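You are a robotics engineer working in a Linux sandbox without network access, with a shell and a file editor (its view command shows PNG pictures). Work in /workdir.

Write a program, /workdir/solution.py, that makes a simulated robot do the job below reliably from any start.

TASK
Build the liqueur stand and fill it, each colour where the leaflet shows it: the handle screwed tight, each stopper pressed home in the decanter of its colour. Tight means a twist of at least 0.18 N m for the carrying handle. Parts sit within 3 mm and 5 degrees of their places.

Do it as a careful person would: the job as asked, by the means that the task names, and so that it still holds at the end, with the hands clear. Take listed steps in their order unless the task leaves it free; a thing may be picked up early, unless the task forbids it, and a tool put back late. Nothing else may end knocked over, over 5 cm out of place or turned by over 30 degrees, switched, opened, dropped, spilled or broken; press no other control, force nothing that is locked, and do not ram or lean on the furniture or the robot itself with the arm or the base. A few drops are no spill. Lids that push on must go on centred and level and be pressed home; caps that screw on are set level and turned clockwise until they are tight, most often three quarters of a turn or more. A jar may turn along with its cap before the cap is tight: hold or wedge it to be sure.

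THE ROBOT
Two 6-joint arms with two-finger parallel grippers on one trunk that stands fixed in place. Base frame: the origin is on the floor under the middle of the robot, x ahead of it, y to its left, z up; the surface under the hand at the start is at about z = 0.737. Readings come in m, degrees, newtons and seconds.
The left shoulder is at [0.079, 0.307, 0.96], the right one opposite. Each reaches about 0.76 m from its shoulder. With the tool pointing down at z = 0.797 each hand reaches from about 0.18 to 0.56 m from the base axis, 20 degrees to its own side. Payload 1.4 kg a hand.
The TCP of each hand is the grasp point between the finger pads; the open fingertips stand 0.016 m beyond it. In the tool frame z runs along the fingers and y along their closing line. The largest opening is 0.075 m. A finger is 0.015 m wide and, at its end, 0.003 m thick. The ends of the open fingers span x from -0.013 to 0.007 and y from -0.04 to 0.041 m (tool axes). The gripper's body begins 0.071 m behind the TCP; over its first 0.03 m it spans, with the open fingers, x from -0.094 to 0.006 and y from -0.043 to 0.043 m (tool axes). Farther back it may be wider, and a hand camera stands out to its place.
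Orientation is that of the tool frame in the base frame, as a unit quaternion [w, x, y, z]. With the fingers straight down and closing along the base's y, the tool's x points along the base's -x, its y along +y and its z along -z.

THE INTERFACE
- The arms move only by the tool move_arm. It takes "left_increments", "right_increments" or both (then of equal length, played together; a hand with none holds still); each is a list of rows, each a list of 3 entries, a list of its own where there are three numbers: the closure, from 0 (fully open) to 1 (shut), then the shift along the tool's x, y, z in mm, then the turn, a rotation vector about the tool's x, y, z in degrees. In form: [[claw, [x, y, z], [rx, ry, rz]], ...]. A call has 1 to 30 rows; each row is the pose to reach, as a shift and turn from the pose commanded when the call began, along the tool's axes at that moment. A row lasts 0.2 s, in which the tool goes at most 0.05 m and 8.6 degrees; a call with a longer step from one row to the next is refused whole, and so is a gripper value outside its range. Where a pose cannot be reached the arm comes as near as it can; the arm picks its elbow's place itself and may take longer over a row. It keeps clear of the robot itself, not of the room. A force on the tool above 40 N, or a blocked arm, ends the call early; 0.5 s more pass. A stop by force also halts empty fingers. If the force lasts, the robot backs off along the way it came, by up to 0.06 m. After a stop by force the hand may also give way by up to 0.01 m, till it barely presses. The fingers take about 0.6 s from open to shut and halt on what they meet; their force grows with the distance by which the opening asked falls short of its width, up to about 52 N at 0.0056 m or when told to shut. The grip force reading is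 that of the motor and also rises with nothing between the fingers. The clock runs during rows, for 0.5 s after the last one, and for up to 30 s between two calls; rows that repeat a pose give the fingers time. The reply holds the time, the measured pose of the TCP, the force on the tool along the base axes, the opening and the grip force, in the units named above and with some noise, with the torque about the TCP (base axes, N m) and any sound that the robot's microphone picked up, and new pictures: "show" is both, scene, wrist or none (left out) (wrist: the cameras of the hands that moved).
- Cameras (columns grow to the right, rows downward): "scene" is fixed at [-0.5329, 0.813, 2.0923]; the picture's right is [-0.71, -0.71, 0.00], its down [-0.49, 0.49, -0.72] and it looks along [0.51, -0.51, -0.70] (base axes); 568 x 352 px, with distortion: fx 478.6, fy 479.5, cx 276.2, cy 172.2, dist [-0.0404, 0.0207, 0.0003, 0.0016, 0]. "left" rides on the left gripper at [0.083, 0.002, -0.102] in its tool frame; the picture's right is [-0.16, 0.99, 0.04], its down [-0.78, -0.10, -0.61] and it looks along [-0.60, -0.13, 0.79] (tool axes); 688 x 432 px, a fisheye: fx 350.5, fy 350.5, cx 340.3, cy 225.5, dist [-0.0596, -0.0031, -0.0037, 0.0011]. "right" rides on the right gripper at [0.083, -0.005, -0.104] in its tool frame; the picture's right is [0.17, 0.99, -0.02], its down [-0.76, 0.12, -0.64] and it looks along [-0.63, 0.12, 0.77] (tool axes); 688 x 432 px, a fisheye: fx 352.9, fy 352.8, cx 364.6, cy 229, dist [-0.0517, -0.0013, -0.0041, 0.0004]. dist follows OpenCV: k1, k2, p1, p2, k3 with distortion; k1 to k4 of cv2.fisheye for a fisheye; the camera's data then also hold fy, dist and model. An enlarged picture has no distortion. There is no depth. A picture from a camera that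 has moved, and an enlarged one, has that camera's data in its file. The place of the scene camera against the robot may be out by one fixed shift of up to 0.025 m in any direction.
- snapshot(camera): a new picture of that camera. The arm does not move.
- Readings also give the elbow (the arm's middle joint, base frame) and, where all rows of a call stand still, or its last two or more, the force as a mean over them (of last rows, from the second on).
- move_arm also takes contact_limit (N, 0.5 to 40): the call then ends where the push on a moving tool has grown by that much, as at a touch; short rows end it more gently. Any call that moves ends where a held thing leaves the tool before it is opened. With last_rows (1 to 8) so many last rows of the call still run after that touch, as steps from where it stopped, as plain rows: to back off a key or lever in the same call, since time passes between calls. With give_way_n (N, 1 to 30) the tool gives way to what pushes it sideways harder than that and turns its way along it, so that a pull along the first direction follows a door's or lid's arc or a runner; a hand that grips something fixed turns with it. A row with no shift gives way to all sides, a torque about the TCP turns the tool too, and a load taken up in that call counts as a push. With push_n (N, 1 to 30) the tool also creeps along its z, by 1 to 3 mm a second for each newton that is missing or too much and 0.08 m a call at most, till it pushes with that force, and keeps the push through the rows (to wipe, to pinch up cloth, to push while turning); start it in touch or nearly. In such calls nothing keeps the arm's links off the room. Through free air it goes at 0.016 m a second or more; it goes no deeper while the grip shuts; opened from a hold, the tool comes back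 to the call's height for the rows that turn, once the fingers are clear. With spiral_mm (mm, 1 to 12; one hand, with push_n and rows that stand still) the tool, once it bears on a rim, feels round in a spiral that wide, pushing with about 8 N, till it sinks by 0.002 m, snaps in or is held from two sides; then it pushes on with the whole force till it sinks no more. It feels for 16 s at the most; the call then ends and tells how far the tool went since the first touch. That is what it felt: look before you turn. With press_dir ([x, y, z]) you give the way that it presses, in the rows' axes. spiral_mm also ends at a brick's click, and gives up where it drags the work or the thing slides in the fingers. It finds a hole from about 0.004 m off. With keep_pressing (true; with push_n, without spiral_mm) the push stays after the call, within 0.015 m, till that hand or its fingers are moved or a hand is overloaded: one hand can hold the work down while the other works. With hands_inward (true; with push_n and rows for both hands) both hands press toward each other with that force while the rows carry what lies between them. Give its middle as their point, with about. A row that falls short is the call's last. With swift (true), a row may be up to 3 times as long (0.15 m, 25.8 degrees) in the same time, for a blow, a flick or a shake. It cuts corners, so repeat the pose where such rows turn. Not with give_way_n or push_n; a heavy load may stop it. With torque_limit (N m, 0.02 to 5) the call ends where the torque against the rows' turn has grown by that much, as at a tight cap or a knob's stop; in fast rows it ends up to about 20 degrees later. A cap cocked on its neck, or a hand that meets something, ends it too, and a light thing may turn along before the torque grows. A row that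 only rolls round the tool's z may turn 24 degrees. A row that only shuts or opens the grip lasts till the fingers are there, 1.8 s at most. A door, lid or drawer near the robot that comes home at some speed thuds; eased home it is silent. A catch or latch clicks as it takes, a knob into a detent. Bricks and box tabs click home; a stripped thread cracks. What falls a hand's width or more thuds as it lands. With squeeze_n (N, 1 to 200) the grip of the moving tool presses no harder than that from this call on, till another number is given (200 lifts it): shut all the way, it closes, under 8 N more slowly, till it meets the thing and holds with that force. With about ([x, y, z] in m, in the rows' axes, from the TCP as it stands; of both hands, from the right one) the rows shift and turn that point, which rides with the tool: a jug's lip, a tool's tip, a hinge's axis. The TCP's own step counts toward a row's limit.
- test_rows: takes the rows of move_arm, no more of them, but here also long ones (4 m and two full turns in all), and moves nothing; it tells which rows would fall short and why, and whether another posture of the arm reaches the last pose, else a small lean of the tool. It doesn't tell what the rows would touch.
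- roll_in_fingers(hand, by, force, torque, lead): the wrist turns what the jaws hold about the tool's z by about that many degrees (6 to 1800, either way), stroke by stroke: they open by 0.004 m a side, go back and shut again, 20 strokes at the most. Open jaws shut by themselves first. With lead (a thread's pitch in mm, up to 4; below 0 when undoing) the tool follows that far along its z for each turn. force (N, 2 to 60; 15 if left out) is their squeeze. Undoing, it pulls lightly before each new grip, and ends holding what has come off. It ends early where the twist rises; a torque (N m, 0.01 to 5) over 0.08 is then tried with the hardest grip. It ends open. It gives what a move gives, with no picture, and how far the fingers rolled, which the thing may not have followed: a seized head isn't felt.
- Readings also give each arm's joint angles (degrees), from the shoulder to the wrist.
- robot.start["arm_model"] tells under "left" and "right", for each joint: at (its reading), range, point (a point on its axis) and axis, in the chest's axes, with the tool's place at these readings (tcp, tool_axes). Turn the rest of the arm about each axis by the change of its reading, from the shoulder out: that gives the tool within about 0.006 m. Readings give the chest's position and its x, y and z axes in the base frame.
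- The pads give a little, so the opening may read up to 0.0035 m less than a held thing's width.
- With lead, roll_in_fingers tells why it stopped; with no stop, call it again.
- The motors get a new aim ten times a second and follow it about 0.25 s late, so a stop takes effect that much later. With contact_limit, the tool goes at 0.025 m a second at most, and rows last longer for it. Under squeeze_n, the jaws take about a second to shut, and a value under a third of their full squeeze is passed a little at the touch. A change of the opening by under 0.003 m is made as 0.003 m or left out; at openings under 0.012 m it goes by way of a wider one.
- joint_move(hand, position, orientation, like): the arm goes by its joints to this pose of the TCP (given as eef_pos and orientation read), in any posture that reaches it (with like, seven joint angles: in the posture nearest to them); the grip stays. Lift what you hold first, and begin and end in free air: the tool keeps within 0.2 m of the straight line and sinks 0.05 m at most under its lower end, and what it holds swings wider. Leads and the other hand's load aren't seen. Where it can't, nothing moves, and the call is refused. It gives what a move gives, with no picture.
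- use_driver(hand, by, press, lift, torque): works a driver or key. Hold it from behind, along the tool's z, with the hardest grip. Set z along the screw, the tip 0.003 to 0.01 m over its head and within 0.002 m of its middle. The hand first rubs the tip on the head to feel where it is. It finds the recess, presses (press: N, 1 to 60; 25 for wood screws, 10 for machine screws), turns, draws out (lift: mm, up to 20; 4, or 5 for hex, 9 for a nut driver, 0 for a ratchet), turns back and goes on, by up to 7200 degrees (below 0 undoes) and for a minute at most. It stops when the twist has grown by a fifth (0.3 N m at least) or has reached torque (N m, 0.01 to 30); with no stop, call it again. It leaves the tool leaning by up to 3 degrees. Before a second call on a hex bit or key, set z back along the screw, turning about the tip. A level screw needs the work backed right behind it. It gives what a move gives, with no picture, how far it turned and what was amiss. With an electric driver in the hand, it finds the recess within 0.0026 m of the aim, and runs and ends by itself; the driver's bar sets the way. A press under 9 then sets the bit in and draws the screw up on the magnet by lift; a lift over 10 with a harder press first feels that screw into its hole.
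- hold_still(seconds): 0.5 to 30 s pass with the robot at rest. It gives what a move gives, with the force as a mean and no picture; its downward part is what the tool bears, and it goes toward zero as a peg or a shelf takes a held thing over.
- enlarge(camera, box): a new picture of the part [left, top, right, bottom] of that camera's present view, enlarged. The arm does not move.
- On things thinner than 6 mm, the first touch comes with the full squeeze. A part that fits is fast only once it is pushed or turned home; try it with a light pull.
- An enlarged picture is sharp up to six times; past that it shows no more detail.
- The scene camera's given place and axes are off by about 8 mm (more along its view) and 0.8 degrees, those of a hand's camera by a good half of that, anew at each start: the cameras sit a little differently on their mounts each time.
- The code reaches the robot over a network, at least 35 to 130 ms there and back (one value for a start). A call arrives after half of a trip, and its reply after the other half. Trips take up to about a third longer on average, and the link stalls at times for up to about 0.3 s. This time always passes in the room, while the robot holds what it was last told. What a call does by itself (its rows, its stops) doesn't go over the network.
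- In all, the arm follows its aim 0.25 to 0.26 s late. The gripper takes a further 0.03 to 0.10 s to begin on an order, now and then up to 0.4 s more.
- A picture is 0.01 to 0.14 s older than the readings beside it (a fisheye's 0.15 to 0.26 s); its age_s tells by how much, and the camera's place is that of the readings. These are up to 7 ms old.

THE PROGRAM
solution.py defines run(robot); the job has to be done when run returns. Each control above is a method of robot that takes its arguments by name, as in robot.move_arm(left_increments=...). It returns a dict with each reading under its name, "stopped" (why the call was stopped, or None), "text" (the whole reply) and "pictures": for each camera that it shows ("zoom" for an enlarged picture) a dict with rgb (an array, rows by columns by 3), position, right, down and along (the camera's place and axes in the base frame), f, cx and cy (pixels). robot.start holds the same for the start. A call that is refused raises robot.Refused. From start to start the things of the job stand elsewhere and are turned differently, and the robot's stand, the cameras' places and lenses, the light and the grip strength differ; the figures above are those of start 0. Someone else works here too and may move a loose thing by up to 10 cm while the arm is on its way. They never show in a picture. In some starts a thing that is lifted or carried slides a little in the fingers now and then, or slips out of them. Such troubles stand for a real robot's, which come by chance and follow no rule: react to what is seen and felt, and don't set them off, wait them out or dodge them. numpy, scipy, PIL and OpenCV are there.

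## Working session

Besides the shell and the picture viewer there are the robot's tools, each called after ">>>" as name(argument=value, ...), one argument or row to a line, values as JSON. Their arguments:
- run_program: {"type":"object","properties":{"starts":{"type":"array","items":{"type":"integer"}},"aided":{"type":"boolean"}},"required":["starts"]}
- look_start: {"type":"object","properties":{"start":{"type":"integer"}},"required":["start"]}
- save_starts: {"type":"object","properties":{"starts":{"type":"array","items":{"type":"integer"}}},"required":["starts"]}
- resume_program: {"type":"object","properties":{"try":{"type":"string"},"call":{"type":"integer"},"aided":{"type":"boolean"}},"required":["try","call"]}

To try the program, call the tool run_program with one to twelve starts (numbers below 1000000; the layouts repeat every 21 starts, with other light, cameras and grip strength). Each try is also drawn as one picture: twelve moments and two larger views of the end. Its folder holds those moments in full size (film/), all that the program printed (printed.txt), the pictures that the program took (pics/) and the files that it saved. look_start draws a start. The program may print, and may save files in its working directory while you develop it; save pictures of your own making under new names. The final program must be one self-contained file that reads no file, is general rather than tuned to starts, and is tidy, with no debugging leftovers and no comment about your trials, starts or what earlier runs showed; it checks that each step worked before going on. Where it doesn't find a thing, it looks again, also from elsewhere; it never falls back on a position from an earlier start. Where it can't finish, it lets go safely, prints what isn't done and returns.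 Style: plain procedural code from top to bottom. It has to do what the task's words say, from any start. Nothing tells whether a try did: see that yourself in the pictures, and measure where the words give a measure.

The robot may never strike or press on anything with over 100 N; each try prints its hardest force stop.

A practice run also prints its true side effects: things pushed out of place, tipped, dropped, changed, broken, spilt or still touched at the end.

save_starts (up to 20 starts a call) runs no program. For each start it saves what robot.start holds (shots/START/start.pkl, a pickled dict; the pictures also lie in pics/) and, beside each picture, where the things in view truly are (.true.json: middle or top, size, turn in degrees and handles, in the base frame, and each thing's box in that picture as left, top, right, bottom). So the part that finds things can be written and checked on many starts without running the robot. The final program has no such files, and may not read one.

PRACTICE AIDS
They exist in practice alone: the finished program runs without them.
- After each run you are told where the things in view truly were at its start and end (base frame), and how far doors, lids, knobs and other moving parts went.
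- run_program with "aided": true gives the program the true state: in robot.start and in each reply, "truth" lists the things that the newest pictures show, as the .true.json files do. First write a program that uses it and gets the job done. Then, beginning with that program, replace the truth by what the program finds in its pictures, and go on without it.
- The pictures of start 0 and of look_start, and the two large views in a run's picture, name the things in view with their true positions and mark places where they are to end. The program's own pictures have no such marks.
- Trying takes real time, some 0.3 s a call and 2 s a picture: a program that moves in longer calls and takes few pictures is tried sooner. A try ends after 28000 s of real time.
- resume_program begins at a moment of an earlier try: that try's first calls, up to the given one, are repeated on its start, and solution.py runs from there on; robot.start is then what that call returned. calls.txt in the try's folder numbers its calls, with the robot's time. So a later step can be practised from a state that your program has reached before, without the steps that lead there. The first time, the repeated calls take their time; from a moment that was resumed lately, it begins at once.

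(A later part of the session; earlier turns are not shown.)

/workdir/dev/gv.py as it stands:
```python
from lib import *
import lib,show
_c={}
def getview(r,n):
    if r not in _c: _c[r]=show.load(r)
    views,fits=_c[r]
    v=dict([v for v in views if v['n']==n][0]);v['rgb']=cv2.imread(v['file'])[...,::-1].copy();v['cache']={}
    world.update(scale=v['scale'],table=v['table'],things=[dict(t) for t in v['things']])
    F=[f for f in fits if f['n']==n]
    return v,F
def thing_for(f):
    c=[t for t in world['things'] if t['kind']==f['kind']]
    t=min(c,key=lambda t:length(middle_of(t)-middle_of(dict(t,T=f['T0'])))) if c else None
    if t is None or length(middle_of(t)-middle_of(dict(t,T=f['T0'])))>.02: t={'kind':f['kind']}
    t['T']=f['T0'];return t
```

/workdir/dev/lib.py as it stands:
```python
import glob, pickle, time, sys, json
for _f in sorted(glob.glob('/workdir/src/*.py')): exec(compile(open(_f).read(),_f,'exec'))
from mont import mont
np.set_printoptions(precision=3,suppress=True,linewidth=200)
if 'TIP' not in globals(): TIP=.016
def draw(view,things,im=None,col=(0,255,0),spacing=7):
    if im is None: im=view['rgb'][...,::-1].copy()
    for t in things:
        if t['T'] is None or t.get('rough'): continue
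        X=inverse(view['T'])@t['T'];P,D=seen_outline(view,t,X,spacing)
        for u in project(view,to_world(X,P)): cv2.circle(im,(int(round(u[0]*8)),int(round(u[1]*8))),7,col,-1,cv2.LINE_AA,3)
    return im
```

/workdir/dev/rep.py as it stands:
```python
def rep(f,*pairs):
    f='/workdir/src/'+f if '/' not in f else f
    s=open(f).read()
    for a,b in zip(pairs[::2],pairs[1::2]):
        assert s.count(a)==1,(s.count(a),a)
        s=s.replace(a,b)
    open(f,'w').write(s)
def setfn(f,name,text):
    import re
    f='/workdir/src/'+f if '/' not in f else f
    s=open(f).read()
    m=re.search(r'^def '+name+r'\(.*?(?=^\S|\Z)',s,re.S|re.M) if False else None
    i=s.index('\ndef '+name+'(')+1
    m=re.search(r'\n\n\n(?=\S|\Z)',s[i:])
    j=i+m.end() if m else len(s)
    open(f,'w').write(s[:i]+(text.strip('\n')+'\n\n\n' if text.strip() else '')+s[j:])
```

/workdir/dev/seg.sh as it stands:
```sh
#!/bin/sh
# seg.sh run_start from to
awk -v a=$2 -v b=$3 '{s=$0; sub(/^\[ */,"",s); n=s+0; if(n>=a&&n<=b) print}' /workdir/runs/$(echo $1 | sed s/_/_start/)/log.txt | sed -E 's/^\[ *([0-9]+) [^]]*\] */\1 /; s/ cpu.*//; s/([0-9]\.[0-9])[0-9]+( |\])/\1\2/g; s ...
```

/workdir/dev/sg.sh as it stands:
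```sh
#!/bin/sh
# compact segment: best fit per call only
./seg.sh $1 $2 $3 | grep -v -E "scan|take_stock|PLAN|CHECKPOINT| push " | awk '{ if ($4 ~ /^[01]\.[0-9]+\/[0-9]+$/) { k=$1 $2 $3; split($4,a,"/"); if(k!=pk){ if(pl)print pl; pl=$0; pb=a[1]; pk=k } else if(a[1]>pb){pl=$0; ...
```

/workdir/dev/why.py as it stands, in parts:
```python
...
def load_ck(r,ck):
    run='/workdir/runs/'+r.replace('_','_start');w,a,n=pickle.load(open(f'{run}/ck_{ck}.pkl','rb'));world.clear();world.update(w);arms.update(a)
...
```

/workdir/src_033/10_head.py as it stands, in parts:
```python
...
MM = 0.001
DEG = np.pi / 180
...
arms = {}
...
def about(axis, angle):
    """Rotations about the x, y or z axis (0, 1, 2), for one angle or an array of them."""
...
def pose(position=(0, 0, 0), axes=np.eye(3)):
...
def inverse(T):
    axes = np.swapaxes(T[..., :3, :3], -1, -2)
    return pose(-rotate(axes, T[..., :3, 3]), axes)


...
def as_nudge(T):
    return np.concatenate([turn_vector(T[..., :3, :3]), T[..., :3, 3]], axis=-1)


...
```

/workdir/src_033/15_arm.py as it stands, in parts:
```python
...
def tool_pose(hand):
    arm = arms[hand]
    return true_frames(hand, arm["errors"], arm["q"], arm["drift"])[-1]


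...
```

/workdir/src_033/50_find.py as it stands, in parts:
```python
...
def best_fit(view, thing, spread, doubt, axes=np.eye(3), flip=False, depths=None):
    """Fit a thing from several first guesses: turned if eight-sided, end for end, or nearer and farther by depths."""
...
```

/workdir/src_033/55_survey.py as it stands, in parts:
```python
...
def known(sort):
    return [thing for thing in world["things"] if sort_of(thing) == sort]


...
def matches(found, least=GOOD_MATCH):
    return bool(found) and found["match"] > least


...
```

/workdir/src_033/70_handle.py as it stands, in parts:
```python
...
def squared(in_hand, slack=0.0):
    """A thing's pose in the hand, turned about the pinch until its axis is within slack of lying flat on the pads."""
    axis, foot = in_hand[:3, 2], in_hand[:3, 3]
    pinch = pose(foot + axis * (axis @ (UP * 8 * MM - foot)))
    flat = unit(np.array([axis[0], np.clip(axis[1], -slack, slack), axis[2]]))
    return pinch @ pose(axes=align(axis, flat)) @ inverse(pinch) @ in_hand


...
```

View /workdir/v/a.png

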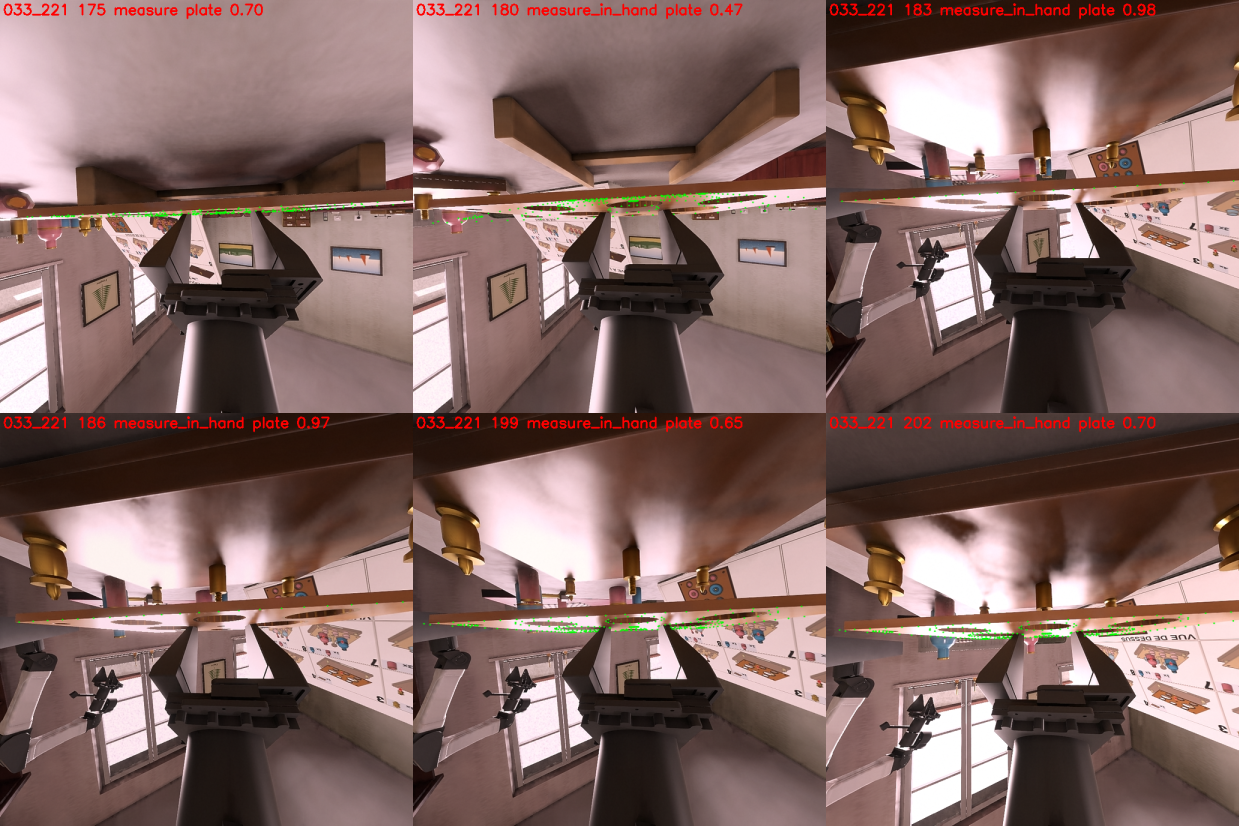

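```bash
cd /workdir/dev; cat > t9.py <<'E'
from gv import *
from why import load_ck
load_ck('033_221',165)
v,F=getview('033_221',180);tool=v['fingers'][0]['T'];H=inverse(tool)@F[0]['T0']
for n in (180,183,186,199,202):
    v,F=getview('033_221',n);tool=v['fingers'][0]['T'];th=known('plate')[0];out=[]
    for sw,d in [(a,2) for a in (0,1.5,-1.5,3,-3,4.5,-4.5,6,-6,8,-8)]:
        th['T']=tool@pose(axes=about(1,sw*DEG))@H
        f=best_fit(v,th,(2,6,2,d+1,1,d+1),d*MM,tool[:3,:3])
        if f: x=as_nudge(inverse(tool)@f['T']@inverse(H));out.append(f"{sw}:{f['match']:.2f}/{f['count']} {x[1]/DEG:.1f} {(x[3:]*1000).round(1)}")
    print(n,' | '.join(out))
E
python3 t9.py
```

```text
180 0:0.36/21 0.7 [-0.1  0.  -0.1] | 1.5:0.38/21 0.9 [0.1 0.  0.1] | -1.5:0.44/263 -1.6 [0.1 0.  1.9] | 3:0.27/263 3.2 [-2.7  0.5  0.2] | -3:0.39/258 -3.6 [-4.   0.2  1.4] | 4.5:0.24/264 3.4 [-0.5 -0.1 -2.8] | -4.5:0.41/278 -4.5 [ 3.6  0.  -5.8] | 6:0.21/274 6.2 [ 2.  -0.4 -0.9] | -6:0.70/257 -6.3 [-2.2 -0.2 -1.3] | 8:0.43/280 8.8 [1.5 0.2 3.7] | -8:0.40/270 -8.1 [ 1.  -0.1 -2.4]
183 0:0.36/21 0.7 [-0.2 -0.  -0. ] | 1.5:0.41/21 0.9 [ 0.1 -0.   0. ] | -1.5:0.41/262 -1.6 [-0.2 -0.2  2.4] | 3:0.22/263 2.8 [-2.5 -0.  -1. ] | -3:0.42/278 -2.5 [ 4.5  0.7 -2.1] | 4.5:0.26/273 4.5 [2.5 0.2 0.8] | -4.5:0.43/278 -4.4 [ 3.4  0.2 -5.4] | 6:0.21/271 6.1 [0.9 0.4 0.1] | -6:0.71/267 -6.4 [-2.3  0.  -1.2] | 8:0.23/269 8.1 [-4.1 -0.7  1.4] | -8:0.42/271 -8.1 [ 1.3 -0.1 -2.7]
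186 0:0.48/277 0.5 [1.9 0.1 1.2] | 1.5:0.28/21 0.8 [0.2 0.  0.1] | -1.5:0.41/263 -1.7 [-0.  -0.2  2.3] | 3:0.25/263 2.7 [-2.3  0.4 -1.5] | -3:0.44/278 -2.5 [ 4.3  0.4 -1.7] | 4.5:0.29/263 3.7 [-3.6  0.1  0.2] | -4.5:0.40/272 -4.3 [ 1.4  0.  -3. ] | 6:0.20/271 6.0 [-0.1  0.   1.6] | -6:0.71/268 -6.3 [-2.1  0.1 -1.3] | 8:0.20/267 8.1 [-3.  -0.1  0.1] | -8:0.43/273 -7.9 [ 2.3 -0.5 -4. ]
199 0:0.49/276 0.4 [ 1.2 -0.   1. ] | 1.5:0.25/28 0.5 [0.6 0.  0.4] | -1.5:0.45/261 -1.6 [-0.5  0.3  2. ] | 3:0.36/273 3.0 [1.9 0.  1.5] | -3:0.47/280 -2.3 [ 4.8  0.5 -3.5] | 4.5:0.23/270 4.8 [0.1 0.5 0.1] | -4.5:0.43/279 -4.0 [ 3.   0.5 -5.2] | 6:0.51/273 7.2 [0.6 0.2 3.7] | -6:0.64/272 -5.5 [-0.3 -0.1 -3.5] | 8:0.49/273 7.5 [ 0.9 -0.2  2.6] | -8:0.45/272 -7.3 [ 1.9 -0.5 -3.1]
202 0:0.54/265 0.4 [ 1.3 -0.   1.1] | 1.5:0.40/259 -2.4 [-2.1  0.1 -2.7] | -1.5:0.46/259 -1.7 [-0.7 -0.3  2.4] | 3:0.30/260 3.1 [ 2.7 -0.   0.4] | -3:0.47/278 -2.4 [ 4.2  0.5 -2.8] | 4.5:0.22/250 5.0 [-1.1  0.3  1.4] | -4.5:0.39/274 -4.5 [ 2.   0.6 -4.7] | 6:0.43/234 7.3 [0.9 0.1 3.7] | -6:0.73/258 -5.8 [-2.  -0.1 -1.6] | 8:0.41/238 7.9 [ 0.5 -0.1  3.1] | -8:0.47/273 -7.5 [ 2.  -0.3 -3.7]
```

```bash
cd /workdir/dev; python3 - <<'E'
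from rep import *
setfn('70_handle.py','measure_in_hand','''
def measure_in_hand(hand, view, flip=False):
    """Find how the held thing sits in the fingers; it may have slid or swung between the pads.

    The plate may show nearly edge on, and then only a close guess leads to it.
    """
    thing, tool, best = arms[hand]["held"], tool_pose(hand), None
    swings = [(angle, 2) for angle in np.arange(1, 10) if thing["kind"] == "plate"] + [(angle, 9) for angle in (4, 9, 16, 26)]
    for swing, doubt in [(0, 2), (0, 9)] + [(way * angle, doubt) for angle, doubt in swings for way in (1, -1)]:
        thing["T"] = tool @ pose(axes=about(1, swing * DEG)) @ thing["in hand"]
        found = best_fit(view, thing, (2, 6, 2, doubt + 1, 1, doubt + 1), doubt * MM, tool[:3, :3], flip)
        if matches(found, best["match"] + 0.04 if best else 0.4) and found["count"] > 60:
            best = found
        if matches(best, 0.62):
            break
    if best:
        thing["in hand"] = squared(inverse(tool) @ best["T"], 3 * DEG)
    thing["T"] = tool @ thing["in hand"]
''')
E
grep -h "fit measure_in_hand" ../runs/03[23]_*/log.txt | sed 's/.*in_hand //' | awk '{split($2,a,"/"); if (a[1]>0.5 && (!($1 in m) || a[2]<m[$1])) m[$1]=a[2]} END{for(k in m) print k,m[k]}'; ./sg.sh 033_223 548 570 | cut -c1-150; echo; ./sg.sh 033_268 172 224 | cut -c1-150 | grep -v glide; echo;  ./sg.sh 033_221 580 586 | cut -c1-150; ./sg.sh 033_232 216 226 | cut -c1-150
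```

```text
pillar 206
plate 18
decanter 245
stopper 211
glass 94
handle 144
548 sits_in decanter 0.67/467 d [1.7 0.5 -0.0] [0.3 -0.1] foot [447.8 9.6 24.6]
548 < sits_in True
548 < bring decanterpink
548 > press_home dictblue
548 > bring stopper dictblue
548 > make_room stopperblue
548 < make_room dict
548 MOVE stopper 11.9 left table [249.7 360.5 768.8] [-0.3 0.5 -0.7] [0.4 -0.5 -0.6] grip [12.8 0. 5.8] 23
548 > pick dict
554 measure stopper 0.80/371 d [-0.0 -1.6 -0.0] [42.6 38.2 -0.2] foot [239.4 361.4 13.4]
555 glide l [0.1 -1.2 -0.5] miss [0.3 0.1 0.3] Fz 1.4 w 22.8 
556 glide l [-16.5 18.0 -26.8] miss [0.0 -0.0 0.] Fz 1.3 w 22.8 
557 measure stopper 0.79/441 d [-0.0 1. -0.4] [42.6 38.3 -0.3] foot [239.4 362.4 13.0]
558 glide l [-1.8 3.0 -3.3] miss [-0.9 0.8 0.3] Fz 1.5 w 22.8 
560 glide l [18.2 -20.1 29.3] miss [0.1 0.3 -1.7] Fz -0.8 w 13.9 
561 in_hand stopper 0.85/361 d [-0.6 0.6 0.3] [43.2 37.5 0.3] foot [256.9 343.4 40.6]
561 < pick True
561 > lead_in left dict
565 in_hand stopper 0.87/326 d [-0.0 0.5 -0.1] [14.5 55.4 -0.1] foot [405.7 333.0 35.5]
566 glide l [-0.7 -1.8 -8.4] miss [-0.1 1.6 0.4] Fz 1.5 w 13.8 
566 > sink left [406.4 337.8 772.6] dict 0
567 glide l [-0.1 -1.8 -15.9] miss [0.3 0.8 0.9] Fz 1.9 w 13.8 
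567 < sink True
567 < lead_in True
569 glide l [-1.5 0.4 39.9] miss [0.5 -0.2 -0.2] Fz -3.1 w 22.8 
569 > sits_in left stopperblue dict
570 sits_in stopper 0.85/345 d [0.8 -0.4 0.7] [14.7 55.3 0.0] foot [405.9 331.5 13.2]
570 < sits_in True
570 MOVE stopper 1.3 left decanter [413.1 357.4 766.8] [-0.1 -0.2 -0.9] [-0.9 0.2 0.0] grip [-7.7 0. 26.9] 40
570 > pick dict

174 in_hand stopper 0.73/358 d [0.0 -0.2 0.2] [40.4 40.5 -0.1] foot [517.5 -324.7 37.1]
176 > sink right [533.7 -307.0 759.1] dict 0
177 < sink True
177 < lead_in True
179 > sits_in right stopperpink dict
180 sits_in stopper 0.75/391 d [5.0 -2.4 -0.3] [40.4 40.5 -0.0] foot [522.0 -325.5 12.5]
180 < sits_in False
180 MOVE stopper 7.9 right table [702.8 -1.7 763.4] [0.8 -0.0 -0.5] [0.4 0.6 0.6] grip [-2.3 13.0 34.6] 33
180 > pick dict
185 measure stopper 0.78/408 d [0.1 2.4 -1.0] [-41.2 39.7 -0.0] foot [733.2 -17.7 12.6]
185 < pick False
185 > make_room stopperblue
185 < make_room dict
185 MOVE stopper 16.3 right SHOVE [-29. 50.2 0.] [728.5 -41.5 759.1] [0.6 0.5 -0.5] [-0.7 0.0 -0.7] grip None 0
190 measure stopper 0.73/380 d [0.1 -1. -0.7] [-41.3 39.6 -0.0] foot [733.4 -18.7 11.8]
193 measure stopper 0.53/193 d [0.5 -3.8 1.7] [-40.7 40.2 -0.0] foot [733.7 -22.8 13.5]
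197 > forget stopperblue
197 < forget None
201 MOVE stopper 8.4 left table [710.1 7.8 761.4] [0.5 -0.5 -0.6] [0.6 -0.1 0.7] grip [-5.7 11.7 6.2] 24
201 > pick dict
205 measure stopper 0.78/404 d [2.2 4.2 -0.6] [-0.3 57.2 -0.0] foot [721.2 5.7 12.0]
209 measure stopper 0.25/529 d [-0.8 -2.5 0.9] [1.8 57.2 -0.8] foot [719.5 3.2 13.2]
215 in_hand stopper 0.78/381 d [0.4 -1.9 1.5] [3.8 56.7 7.3] foot [693.7 15.9 34.4]
215 < pick True
215 > lead_in left dict
219 in_hand stopper 0.74/369 d [-0.4 0.4 0.3] [-40.3 40.6 -0.1] foot [483.4 333.8 35.7]
220 > sink left [477.0 343.2 764.1] dict 0
221 < sink True
221 < lead_in True
223 > sits_in left stopperblue dict
224 sits_in stopper 0.84/342 d [-0.6 -0.4 -0.1] [-40.3 40.6 -0.0] foot [482.0 335.7 12.6]
224 < sits_in True
224 < fetch_early None
224 > bring pillar dict (dict,dict,dict)
224 MOVE pillar 1.2 left base [461.8 251.9 772.6] [0.6 -0.0 -0.7] [0.0 1. 0.] grip [-4.8 0. 34.0] 28
224 > pick dict

580 in_hand stopper 0.80/359 d [-0.1 0.0 0.3] [-0.4 57.2 -0.0] foot [320.8 392.1 34.5]
581 glide l [-0.6 -0.0 -8.5] miss [0.4 -0.3 -0.2] Fz 2.2 w 23.7 
581 > sink left [320.2 413.1 757.7] dict 0
582 glide l [-0.5 0.3 -15.2] miss [0.8 -0.4 0.9] Fz 11.3 w 23.7 
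582 < sink True
582 < lead_in True
584 glide l [-0.5 -0. 40.] miss [1.6 0.8 -1.6] Fz -1.8 w 37.5 
584 > sits_in left stopperblue dict
585 sits_in stopper 0.79/354 d [5.2 -0.0 -0.8] [-0.1 57.3 -0.2] foot [325.2 392.0 11.7]
585 < sits_in False
585 MOVE stopper 1.6 left decanter [325.5 417.0 757.3] [-0.0 -0.2 -0.9] [-1. -0. 0.0] grip [-7.7 0. 25.0] 38
585 > pick dict
218 in_hand handle 0.76/446 d [0.0 -0.4 -0.0] [-0.1 -57.2 0.4] foot [410.9 -16.5 38.9]
219 glide r [-0.7 1.6 -9.9] miss [0.6 -0.9 0.5] Fz 0.8 w 31.9 
219 > sink right [410.0 -124.2 767.5] dict 0
220 glide r [-0.7 0.8 -16.] miss [0.4 -0.2 2.2] Fz 0.7 w 31.9 
220 < sink True
220 < lead_in True
222 glide r [-0.4 0. 40.] miss [1.0 0.0 -0.9] Fz -0.8 w 45.9 
222 > sits_in right handlebrass dict
223 sits_in handle 0.14/459 d [3.0 1.0 1.4] [-0.1 -57.3 -0.1] foot [413.1 -13.7 18.1]
223 > forget handlebrass
223 < forget None
223 < sits_in False
226 MOVE handle 1.0 right plate [416.6 -124.8 764.3] [0.0 0.5 -0.8] [1. -0.0 0.0] grip [-6.9 0. 111.2] 46
226 > pick dict
```

```bash
cd /workdir; ls; ls src; wc -l src/*.py; diff -r src src_033
```

```text
__pycache__
dev
pics
runs
shots
solution.py
src
src_033
start0
v
10_head.py
15_arm.py
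20_shapes.py
30_fit.py
32_calibrate.py
34_clear.py
40_move.py
45_base.py
50_find.py
55_survey.py
60_grips.py
70_handle.py
75_plan.py
80_fasten.py
90_run.py
   119 src/10_head.py
   102 src/15_arm.py
   231 src/20_shapes.py
   158 src/30_fit.py
    58 src/32_calibrate.py
   129 src/34_clear.py
   175 src/40_move.py
   130 src/45_base.py
   185 src/50_find.py
   199 src/55_survey.py
   133 src/60_grips.py
   254 src/70_handle.py
   333 src/75_plan.py
   142 src/80_fasten.py
    85 src/90_run.py
  2433 total
diff -r src/70_handle.py src_033/70_handle.py
25,31c25,28
<     """Find how the held thing sits in the fingers; it may have slid or swung between the pads.
< 
<     The plate may show nearly edge on, and then only a close guess leads to it.
<     """
<     thing, tool, best = arms[hand]["held"], tool_pose(hand), None
<     swings = [(angle, 2) for angle in np.arange(1, 10) if thing["kind"] == "plate"] + [(angle, 9) for angle in (4, 9, 16, 26)]
<     for swing, doubt in [(0, 2), (0, 9)] + [(way * angle, doubt) for angle, doubt in swings for way in (1, -1)]:
---
>     """Find how the held thing sits in the fingers; it may have slid or swung between the pads."""
>     thing, tool = arms[hand]["held"], tool_pose(hand)
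>     best = None
>     for swing, doubt in [(0, 2)] + [(angle, 9) for angle in (0, 4, -4, 9, -9, 16, -16, 26, -26)]:
34c31
<         if matches(found, best["match"] + 0.04 if best else 0.4) and found["count"] > 60:
---
>         if matches(found, best["match"] + 0.04 if best else 0.4):
```

```bash
cd /workdir; cat src/10_head.py src/15_arm.py src/20_shapes.py
```

```text
"""Build the liqueur stand and fill it as its leaflet shows.

The hand cameras first calibrate both arms on the stand's base. Each part is then found by
matching its outline, measured again in the fingers, and led into its place by sight.
Poses are 4 x 4 matrices; lengths are in metres unless a name or a comment says otherwise.
"""
import itertools

import cv2
import numpy as np
from scipy.sparse.csgraph import dijkstra
from scipy.spatial.distance import cdist
from scipy.spatial.transform import Rotation

MM = 0.001
DEG = np.pi / 180
UP = np.array([0.0, 0.0, 1.0])
SIDE = {"left": 1, "right": -1}
OTHER = {"left": "right", "right": "left"}
TABLE_HEIGHT = 0.74

# What is known of the room and of each arm; run() fills both.
world = {}
arms = {}


# ---------------------------------------------------------------- poses

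def unit(v):
    v = np.asarray(v, float)
    return v / np.maximum(np.linalg.norm(v, axis=-1, keepdims=True), 1e-12)


def length(v):
    return np.linalg.norm(v, axis=-1)


def turn(vector):
    """The rotation matrices of rotation vectors."""
    angle = length(vector)[..., None, None]
    cross = np.cross(np.eye(3), unit(vector)[..., None, :])
    return np.eye(3) + np.sin(angle) * cross + (1 - np.cos(angle)) * cross @ cross


def turn_vector(matrix):
    return Rotation.from_matrix(np.array(matrix).reshape(-1, 3, 3)).as_rotvec().reshape(matrix.shape[:-1])


def about(axis, angle):
    """Rotations about the x, y or z axis (0, 1, 2), for one angle or an array of them."""
    angle = np.asarray(angle, float)
    out = np.zeros(angle.shape + (3, 3))
    i, j = (axis + 1) % 3, (axis + 2) % 3
    out[..., axis, axis] = 1
    out[..., i, i] = out[..., j, j] = np.cos(angle)
    out[..., j, i] = np.sin(angle)
    out[..., i, j] = -out[..., j, i]
    return out


def pose(position=(0, 0, 0), axes=np.eye(3)):
    position = np.asarray(position, float)
    out = np.zeros(np.broadcast_shapes(position.shape[:-1], axes.shape[:-2]) + (4, 4))
    out[..., :3, :3] = axes
    out[..., :3, 3] = position
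    out[..., 3, 3] = 1
    return out


def rotate(axes, v):
    return (axes @ np.asarray(v, float)[..., None])[..., 0]


def inverse(T):
    axes = np.swapaxes(T[..., :3, :3], -1, -2)
    return pose(-rotate(axes, T[..., :3, 3]), axes)


def nudge(x):
    """The pose made of a rotation vector and a shift."""
    return pose(x[..., 3:], turn(x[..., :3]))


def as_nudge(T):
    return np.concatenate([turn_vector(T[..., :3, :3]), T[..., :3, 3]], axis=-1)


def shifted(T, shift):
    return pose(T[..., :3, 3] + shift, T[..., :3, :3])


def to_world(T, points):
    return np.asarray(points) @ T[:3, :3].T + T[:3, 3]


def to_local(T, points):
    return (np.asarray(points) - T[:3, 3]) @ T[:3, :3]


def align(a, b):
    """The least rotation that takes direction a to direction b."""
    axis = np.cross(a, b)
    return turn(unit(axis) * np.arctan2(length(axis), np.dot(a, b)))


def between(A, B, share):
    share = np.asarray(share, float)[..., None]
    spin = turn_vector(A[:3, :3].T @ B[:3, :3])
    return pose(A[:3, 3] + share * (B[:3, 3] - A[:3, 3]), A[:3, :3] @ turn(share * spin))


def yaw_of(T):
    return np.arctan2(T[..., 1, 0], T[..., 0, 0])


def wrap(angle, period=2 * np.pi):
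    return (angle + period / 2) % period - period / 2


# ---------------------------------------------------------------- kinematics of the arms
# Joints: shoulder yaw, shoulder pitch, elbow, wrist pitch, wrist yaw, roll.

LINKS = np.array([[0, 0, 0], [0.02, 0, 0], [0, 0, 0.264], [0.245, 0, 0.06], [0.074, 0, 0], [0, 0, 0]])
JOINT_AXES = (2, 1, 1, 1, 2, 0)
JOINT_RANGE = DEG * np.array([[-100, -50, -64, -87, -78, -117], [100, 110, 84, 87, 78, 117]])
LINK_WEIGHTS = [(0, (0, 0, 0)), (14, (0, 0, 0.13)), (10, (0.12, 0, 0.03)),
                (4.4, (0.04, 0, 0)), (4, (0.02, 0, 0)), (6, (0.08, 0, 0))]
FLANGE = pose((0.1663, 0, -0.044), about(1, np.pi / 2))
SHOULDER = {hand: pose((0.06, 0.3 * side, 0.96)) for hand, side in SIDE.items()}
JOINT_STIFFNESS = np.array([290, 290, 290, 13, 13, 13])
TIP = 0.016
WIDEST = 0.075

# How an arm differs from its readings. Rows: the joints' zeros, their sag per N m, their play,
# the shoulder's pose and the camera's pose.
USUAL_ERRORS = np.array([[0] * 6, DEG * np.array([0, 0.03, 0.03, 0.3, 0.3, 0]),
                         DEG * np.array([0.1, 0, 0, 0.12, 0.12, 0.03]), [0, -0.012, 0, 0, 0, 0], [0] * 6])
ERROR_SPREAD = np.array([DEG * np.array([1.2, 1.2, 1.2, 3, 2, 2]), DEG * np.array([0, 0.04, 0.05, 0.2, 0.2, 0]),
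                         DEG * np.array([0.04, 0, 0, 0.05, 0.05, 0.03]),
                         [0.004, 0.006, 0, 0.0015, 0.0015, 0.002], [0.006] * 3 + [0.004, 0.003, 0.006]])


def link_frames(q):
    """The frames of the six links and of the tool, as seen from the shoulder."""
    frames = [np.eye(4)]
    for j in range(6):
        frames.append(frames[-1] @ pose(LINKS[j], about(JOINT_AXES[j], q[..., j])))
    return frames[1:] + [frames[-1] @ FLANGE]


def solve_joints(T):
    """Joint angles for tool poses as seen from the shoulder; out of reach, the elbow is straight."""
    wrist = T @ inverse(FLANGE)
    x, y, z = np.moveaxis(wrist[..., :3, 3], -1, 0)
    yaw = np.arctan2(y, x)
    axes = about(2, -yaw) @ wrist[..., :3, :3]
    pitch = np.arctan2(-axes[..., 2, 0], axes[..., 0, 0])
    out, up = np.hypot(x, y) - LINKS[1, 0] - LINKS[4, 0] * np.cos(pitch), z + LINKS[4, 0] * np.sin(pitch)
    upper, fore = length(LINKS[2:4])
    bend = np.arccos(np.clip((out ** 2 + up ** 2 - upper ** 2 - fore ** 2) / (2 * upper * fore), -1, 1))
    shoulder = np.arctan2(out, up) - np.arctan2(fore * np.sin(bend), upper + fore * np.cos(bend))
    elbow = bend - np.arctan2(LINKS[3, 0], LINKS[3, 2])
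    return np.stack([yaw, shoulder, elbow, pitch - shoulder - elbow, np.arcsin(np.clip(axes[..., 1, 0], -1, 1)),
                     np.arctan2(-axes[..., 1, 2], axes[..., 1, 1])], axis=-1)


def leeway(q):
    """The angle left before a joint reaches the end of its range, or the wrist gets too near the shoulder's axis."""
    pitches = np.cumsum(q[..., 1:4], axis=-1)
    out = (LINKS[2:5, 0] * np.cos(pitches) + LINKS[2:5, 2] * np.sin(pitches)).sum(-1)
    return np.minimum(np.minimum(q - JOINT_RANGE[0], JOINT_RANGE[1] - q).min(-1), (out - 0.09) * 3)


def sag(errors, q, drift):
    """How far the links hang from their motors; unloaded joints trail their last motion."""
    frames = link_frames(q)
    load, moment, weight = np.zeros(q.shape), 0, 0
    for j in range(5, 0, -1):
        origin, axis = frames[j][..., :3, 3], frames[j][..., :3, JOINT_AXES[j]]
        moment = moment + LINK_WEIGHTS[j][0] * (origin + rotate(frames[j][..., :3, :3], LINK_WEIGHTS[j][1]))
        weight += LINK_WEIGHTS[j][0]
        lever = moment - weight * origin
        load[..., j] = lever[..., 0] * axis[..., 1] - lever[..., 1] * axis[..., 0]
    loaded = np.tanh(load / 0.1)
    return errors[..., 1, :] * load + errors[..., 2, :] * (loaded - drift * (1 - np.abs(loaded)))


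def true_frames(hand, errors, q, drift=0.0):
    q = q + errors[..., 0, :]
    root = SHOULDER[hand] @ nudge(errors[..., 3, :])
    return [root @ frame for frame in link_frames(q + sag(errors, q, drift))]


def tool_at(hand, q):
    return true_frames(hand, arms[hand]["errors"], q)[-1]


def tool_pose(hand):
    arm = arms[hand]
    return true_frames(hand, arm["errors"], arm["q"], arm["drift"])[-1]


def camera_mount(hand):
    return arms[hand]["mount"] @ nudge(arms[hand]["errors"][4])


def joints_for(hand, T, drift=0.0):
    """The joint readings at which the tool truly has pose T."""
    errors = arms[hand]["errors"]
    q = solve_joints(inverse(SHOULDER[hand] @ nudge(errors[3])) @ T)
    return q - sag(errors, q, drift) - errors[0]


def pushing_down(q, force):
    """The posture to aim at so that the tool, held up in posture q, pushes straight down with that force."""
    frames = link_frames(q)
    moments = [np.cross(frames[-1][..., :3, 3] - frame[..., :3, 3], -UP * force) * frame[..., :3, axis]
               for frame, axis in zip(frames, JOINT_AXES)]
    return q + np.stack(moments, axis=-2).sum(-1) / JOINT_STIFFNESS


# ---------------------------------------------------------------- shapes of the things
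# All in mm for a set of nominal size; world["scale"] is measured on the base.

# Turned parts: (height, radius) from the foot up, and which of these corners are eight-sided.
PROFILE = {
    "pillar": [(0, 2.5), (2.2, 4), (12, 4), (12, 8.5), (15, 8.5), (17, 6.5), (21, 7.5), (30, 7.5), (34, 6.5),
               (36, 8.5), (39, 8.5), (39, 3), (44, 3), (48, 1)],
    "glass": [(0, 12.5), (3, 15), (52, 15), (56, 15), (56, 12.8)],
    "decanter": [(0, 23), (4, 26), (48, 26), (52.3, 26), (70, 26), (82, 22), (91.3, 12.1), (93, 11.3),
                 (114, 11.3), (114, 11.9), (118, 11.9), (118, 8.9)],
    "stopper": [(0, 5.5), (3, 6.9), (15, 7.3), (15, 12.5), (29, 12.5), (38, 7), (38, 4.9), (40, 3.9)],
    "handle": [(0, 16), (4.8, 16), (5.7, 15.3), (5.7, 9), (15.7, 9), (22, 5), (60, 6), (85, 5), (90, 8),
               (95, 16), (113, 16), (119, 9)],
    "post": [(22.3, 9), (49.6, 9), (49.6, 4), (65.2, 4), (66.8, 2.9)],
    "rest": [(0, 106), (22.5, 106)],
}
EIGHT_SIDED = {"stopper": (3, 4, 5), "handle": (8, 9, 10, 11)}
GILT_BORDERS = {"glass": (2,), "decanter": (2, 3)}

# Slabs: half length, half width, thickness; and their holes: x, y, radius.
SLAB = {"base": (121.8, 86.8, 22.3), "plate": (115, 81, 5), "rack": (139, 25, 24), "tipped rack": (139, 12, 50)}
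CORNERS = [(x, y) for x in (-103, 103) for y in (-68, 68)]
BACK_ROW = [(-58, 56), (0, 56), (58, 56)]
FRONT_ROW = [(-58, -56), (0, -56), (58, -56)]
MIDDLE_ROW = [(-55, 0), (55, 0)]
HOLES = {
    "base": [(x, y, 4.35) for x, y in CORNERS],
    "plate": ([(x, y, 4.0) for x, y in CORNERS] + [(0, 0, 4.8)]
              + [(x, y, 16) for x, y in BACK_ROW + FRONT_ROW] + [(x, y, 27) for x, y in MIDDLE_ROW]),
}
GILT_RING = 2.0

# The leaflet leans back from its lower edge. On it, in metres: its corners, and the plan of the stand.
SHEET = pose(axes=about(0, 60 * DEG))
SHEET_CORNERS = np.array([(-0.215, 0.003, 0), (0.215, 0.003, 0), (0.215, 0.313, 0), (-0.215, 0.313, 0)])
PLAN = SHEET @ pose((0.103, 0.051, 0))
PLAN_SCALE = 0.397 * MM


def sized(mm):
    return np.asarray(mm, float) * MM * world["scale"]


def height_of(kind):
    return float(sized(PROFILE[kind][-1][0] if kind in PROFILE else SLAB[kind][2]))


def radius_of(kind):
    return float(sized(max(r for _, r in PROFILE[kind])))


def middle_of(thing):
    return to_world(thing["T"], np.mean(bounds(thing), axis=0))


def upright(thing):
    return thing["T"][2, 2] > 0.7


def bounds(thing):
    kind = thing["kind"]
    if kind in PROFILE:
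        r = radius_of(kind)
        return np.array([[-r, -r, 0], [r, r, height_of(kind)]])
    if kind in SLAB:
        a, b, c = sized(SLAB[kind])
        return np.array([[-a, -b, 0], [a, b, height_of("post") if kind == "base" else c]])
    if kind == "leaflet":
        return 1.08 * to_world(SHEET, SHEET_CORNERS[::2])
    if kind == "fingers":
        return np.array([[-0.097, -0.066, -0.09], [0.007, 0.066, TIP]])
    return np.asarray(thing["box"], float)


def corners_of(thing):
    return to_world(thing["T"], list(itertools.product(*bounds(thing).T)))


def box_distance(points, low, high):
    out = np.maximum(low - points, points - high)
    return length(np.maximum(out, 0)) + np.minimum(out.max(-1), 0)


def turned_distance(kind, points):
    profile = sized(PROFILE[kind])
    r, z = np.hypot(points[..., 0], points[..., 1]), points[..., 2]
    if kind in EIGHT_SIDED:
        z0, z1 = profile[[EIGHT_SIDED[kind][0], EIGHT_SIDED[kind][-1]], 0]
        flat = np.cos(wrap(np.arctan2(points[..., 1], points[..., 0]) - np.pi / 8, np.pi / 4)) / np.cos(np.pi / 8)
        r = np.where((z > z0) & (z < z1), r * flat, r)
    chain = np.vstack([[profile[0, 0], 0], profile, [profile[-1, 0], 0]])
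    step = np.diff(chain, axis=0)
    dz, dr = z[..., None] - chain[:-1, 0], r[..., None] - chain[:-1, 1]
    along = np.clip((dz * step[:, 0] + dr * step[:, 1]) / ((step ** 2).sum(1) + 1e-15), 0, 1)
    gap = np.sqrt(((dz - along * step[:, 0]) ** 2 + (dr - along * step[:, 1]) ** 2).min(-1))
    heights = profile[:, 0] + 1e-9 * np.arange(len(profile))
    return np.where(r < np.interp(z, heights, profile[:, 1], left=-1, right=-1), -gap, gap)


def finger_distance(points, opening):
    """Both fingers and their cross bar, in the tool frame."""
    x, y, z = points[..., 0], np.abs(points[..., 1]) - opening / 2, points[..., 2]
    slant = np.minimum((-0.019 + z - x) * 0.707, (0.005 + z - 0.55 * x) * 0.876)
    thick = np.maximum(0.0044 - 0.17 * z, 0.001 - 0.42 * z)
    finger = np.maximum.reduce([x - 0.007, z - 0.014, slant, -y, (y - thick) * 0.95, -0.097 - x, -0.07 - z])
    bar = box_distance(points, np.array([-0.097, -0.045, -0.09]), np.array([0.007, 0.045, -0.055]))
    return np.minimum(finger, bar)


def distance(thing, points):
    """Signed distance from a thing's surface, of points given in its own frame."""
    kind = thing["kind"]
    if kind in PROFILE:
        return turned_distance(kind, points)
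    if kind == "fingers":
        return finger_distance(points, thing["opening"])
    if kind == "leaflet":
        return np.maximum(box_distance(points, *bounds(thing)), points @ SHEET[:3, 2])
    if kind not in SLAB:
        return box_distance(points, *bounds(thing))
    a, b, c = sized(SLAB[kind])
    gap = box_distance(points, np.array([-a, -b, 0]), np.array([a, b, c]))
    if kind == "base":
        return np.minimum(gap, turned_distance("post", points))
    for x, y, r in sized(HOLES.get(kind, [])).reshape(-1, 3):
        gap = np.maximum(gap, r - np.hypot(points[..., 0] - x, points[..., 1] - y))
    return gap


def hides(thing, eye, points, margin):
    """Which points the thing, grown by margin, hides from the eye (all in the thing's frame)."""
    low, high = bounds(thing) + [[-abs(margin)], [abs(margin)]]
    ray = eye - points
    ray[np.abs(ray) < 1e-9] = 1e-9
    a, b = (low - points) / ray, (high - points) / ray
    enter, leave = np.maximum(np.minimum(a, b).max(1), 0), np.minimum(np.maximum(a, b).min(1), 1)
    hidden = enter < leave
    if hidden.any():
        share = enter[hidden, None] + (leave - enter)[hidden, None] * np.linspace(0.05, 1, 22) ** 1.5
        samples = points[hidden, None] + ray[hidden, None] * share[..., None]
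        hidden[hidden] = (distance(thing, samples) < margin).any(1)
    return hidden


def line_points(a, b, step):
    a, b = np.asarray(a, float), np.asarray(b, float)
    count = int(length(b - a) / step + 0.7)
    share = (np.arange(count)[:, None] + 0.5) / max(count, 1)
    return np.hstack([a + share * (b - a), np.tile(unit(b - a), (count, 1))])


def ring_points(x, y, z, r, step, eight_sided=False):
    count = 8 * max(1, int(2 * np.pi * r / step / 8 + 0.7))
    angle = (np.arange(count) + 0.5) * 2 * np.pi / count
    normal = angle - wrap(angle - np.pi / 8, np.pi / 4) if eight_sided else angle
    reach = r * np.cos(np.pi / 8) / np.cos(angle - normal) if eight_sided else r
    return np.stack([x + reach * np.cos(angle), y + reach * np.sin(angle), z + 0 * angle,
                     -np.sin(normal), np.cos(normal), 0 * angle], axis=1)


def turned_outline(kind, eye, step):
    profile = sized(PROFILE[kind])
    eight = EIGHT_SIDED.get(kind, ())
    chain = np.vstack([[profile[0, 0], 0], profile, [profile[-1, 0], 0]])
    normals = unit(np.diff(chain, axis=0)) * [1, -1]
    far, bearing = np.hypot(eye[0], eye[1]), np.arctan2(eye[1], eye[0])
    parts = []
    for i, (z, r) in enumerate(profile):
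        ring = ring_points(0, 0, z, r, step, i in eight)
        outward = ring[:, 4] * eye[0] - ring[:, 3] * eye[1] - r
        below, above = (nr * outward + nz * (eye[2] - z) > 0 for nr, nz in normals[i:i + 2])
        marked = normals[i] @ normals[i + 1] < 0.72 or i in GILT_BORDERS.get(kind, ()) or i == len(profile) - 1
        parts.append(ring[below | above if marked else below != above])
        nr, nz = normals[i + 1]
        if i + 1 == len(profile) or nr < 0.05:
            continue
        cosine = (r - nz * (eye[2] - z) / nr) / max(far, 1e-9)
        angles = bearing + np.arccos(cosine) * np.array([1, -1]) if abs(cosine) < 1 else np.zeros(0)
        if i in eight and i + 1 in eight:
            angles = np.arange(8) * np.pi / 4 if nr > 0.99 else angles - wrap(angles, np.pi / 4)
        for angle in angles:
            parts.append(line_points(*[(q * np.cos(angle), q * np.sin(angle), h) for h, q in profile[i:i + 2]], step))
    return parts


def slab_outline(kind, eye, step, pixel):
    a, b, c = sized(SLAB[kind])
    face = c if eye[2] > c / 2 else 0.0
    corners = np.array([[a, b, face], [-a, b, face], [-a, -b, face], [a, -b, face]])
    parts = []
    for p, q in zip(corners, np.roll(corners, -1, axis=0)):
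        outward = np.cross(unit(q - p), UP)
        side_width = c * (unit(eye - (p + q) / 2) @ outward)
        # Only its short ends tell how far along its length the rack lies, so they get more points.
        gap = 2 * step * (b / 0.09 if kind.endswith("rack") and outward[0] else 1)
        # A side that shows only as a sliver puts two edges too close together to tell apart.
        if not 0 < side_width < 5 * pixel:
            parts.append(line_points(p, q, gap))
        if side_width > 0 and kind.endswith("rack"):
            parts.append(line_points(p - UP * face, q - UP * face, gap))
    for x, y, r in HOLES.get(kind, []):
        radii = [r + GILT_RING, r][:1 + (GILT_RING * MM > 5 * pixel)] if r > 10 and face else [r]
        parts += [ring_points(*sized([x, y]), face, radius, step * (1.5 if r > 10 else 0.4)) for radius in sized(radii)]
    return parts + (turned_outline("post", eye, step * 0.6) if kind == "base" else [])


def finger_outline(step):
    """The outer edges of the fully open fingers."""
    chain = np.array([(-5, -0.4, 13.6), (7, -0.3, 13.4), (7, 2.1, 13.6), (7, 7, -13.5), (7, 14.6, -31)]) * MM + [0, WIDEST / 2, 0]
    return [line_points(a * [1, side, 1], b * [1, side, 1], step) for a, b in zip(chain, chain[1:]) for side in (1, -1)]


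def on_plan(spots):
    """Where spots of the stand are drawn, in the leaflet's frame."""
    return to_world(PLAN, np.asarray(spots, float) @ np.eye(2, 3) * PLAN_SCALE)


def leaflet_outline(step):
    plan = on_plan(np.array([(-1, -1), (1, -1), (1, 1), (-1, 1)]) * SLAB["base"][:2])
    return [line_points(a, b, gap) for corners, gap in ((to_world(SHEET, SHEET_CORNERS), 3 * step), (plan, 0.7 * step))
            for a, b in zip(corners, np.roll(corners, 1, axis=0))]


def outline(kind, eye, step, pixel=0.0):
    """Points and directions along the edges that a thing shows to an eye, in its own frame."""
    if kind in ("fingers", "leaflet"):
        return np.hsplit(np.vstack(finger_outline(step / 2) if kind == "fingers" else leaflet_outline(step)), 2)
    edges = np.vstack(turned_outline(kind, eye, step) if kind in PROFILE else slab_outline(kind, eye, step, pixel))
    return np.hsplit(edges[~hides({"kind": kind}, eye, edges[:, :3], -0.08 * MM)], 2)
```

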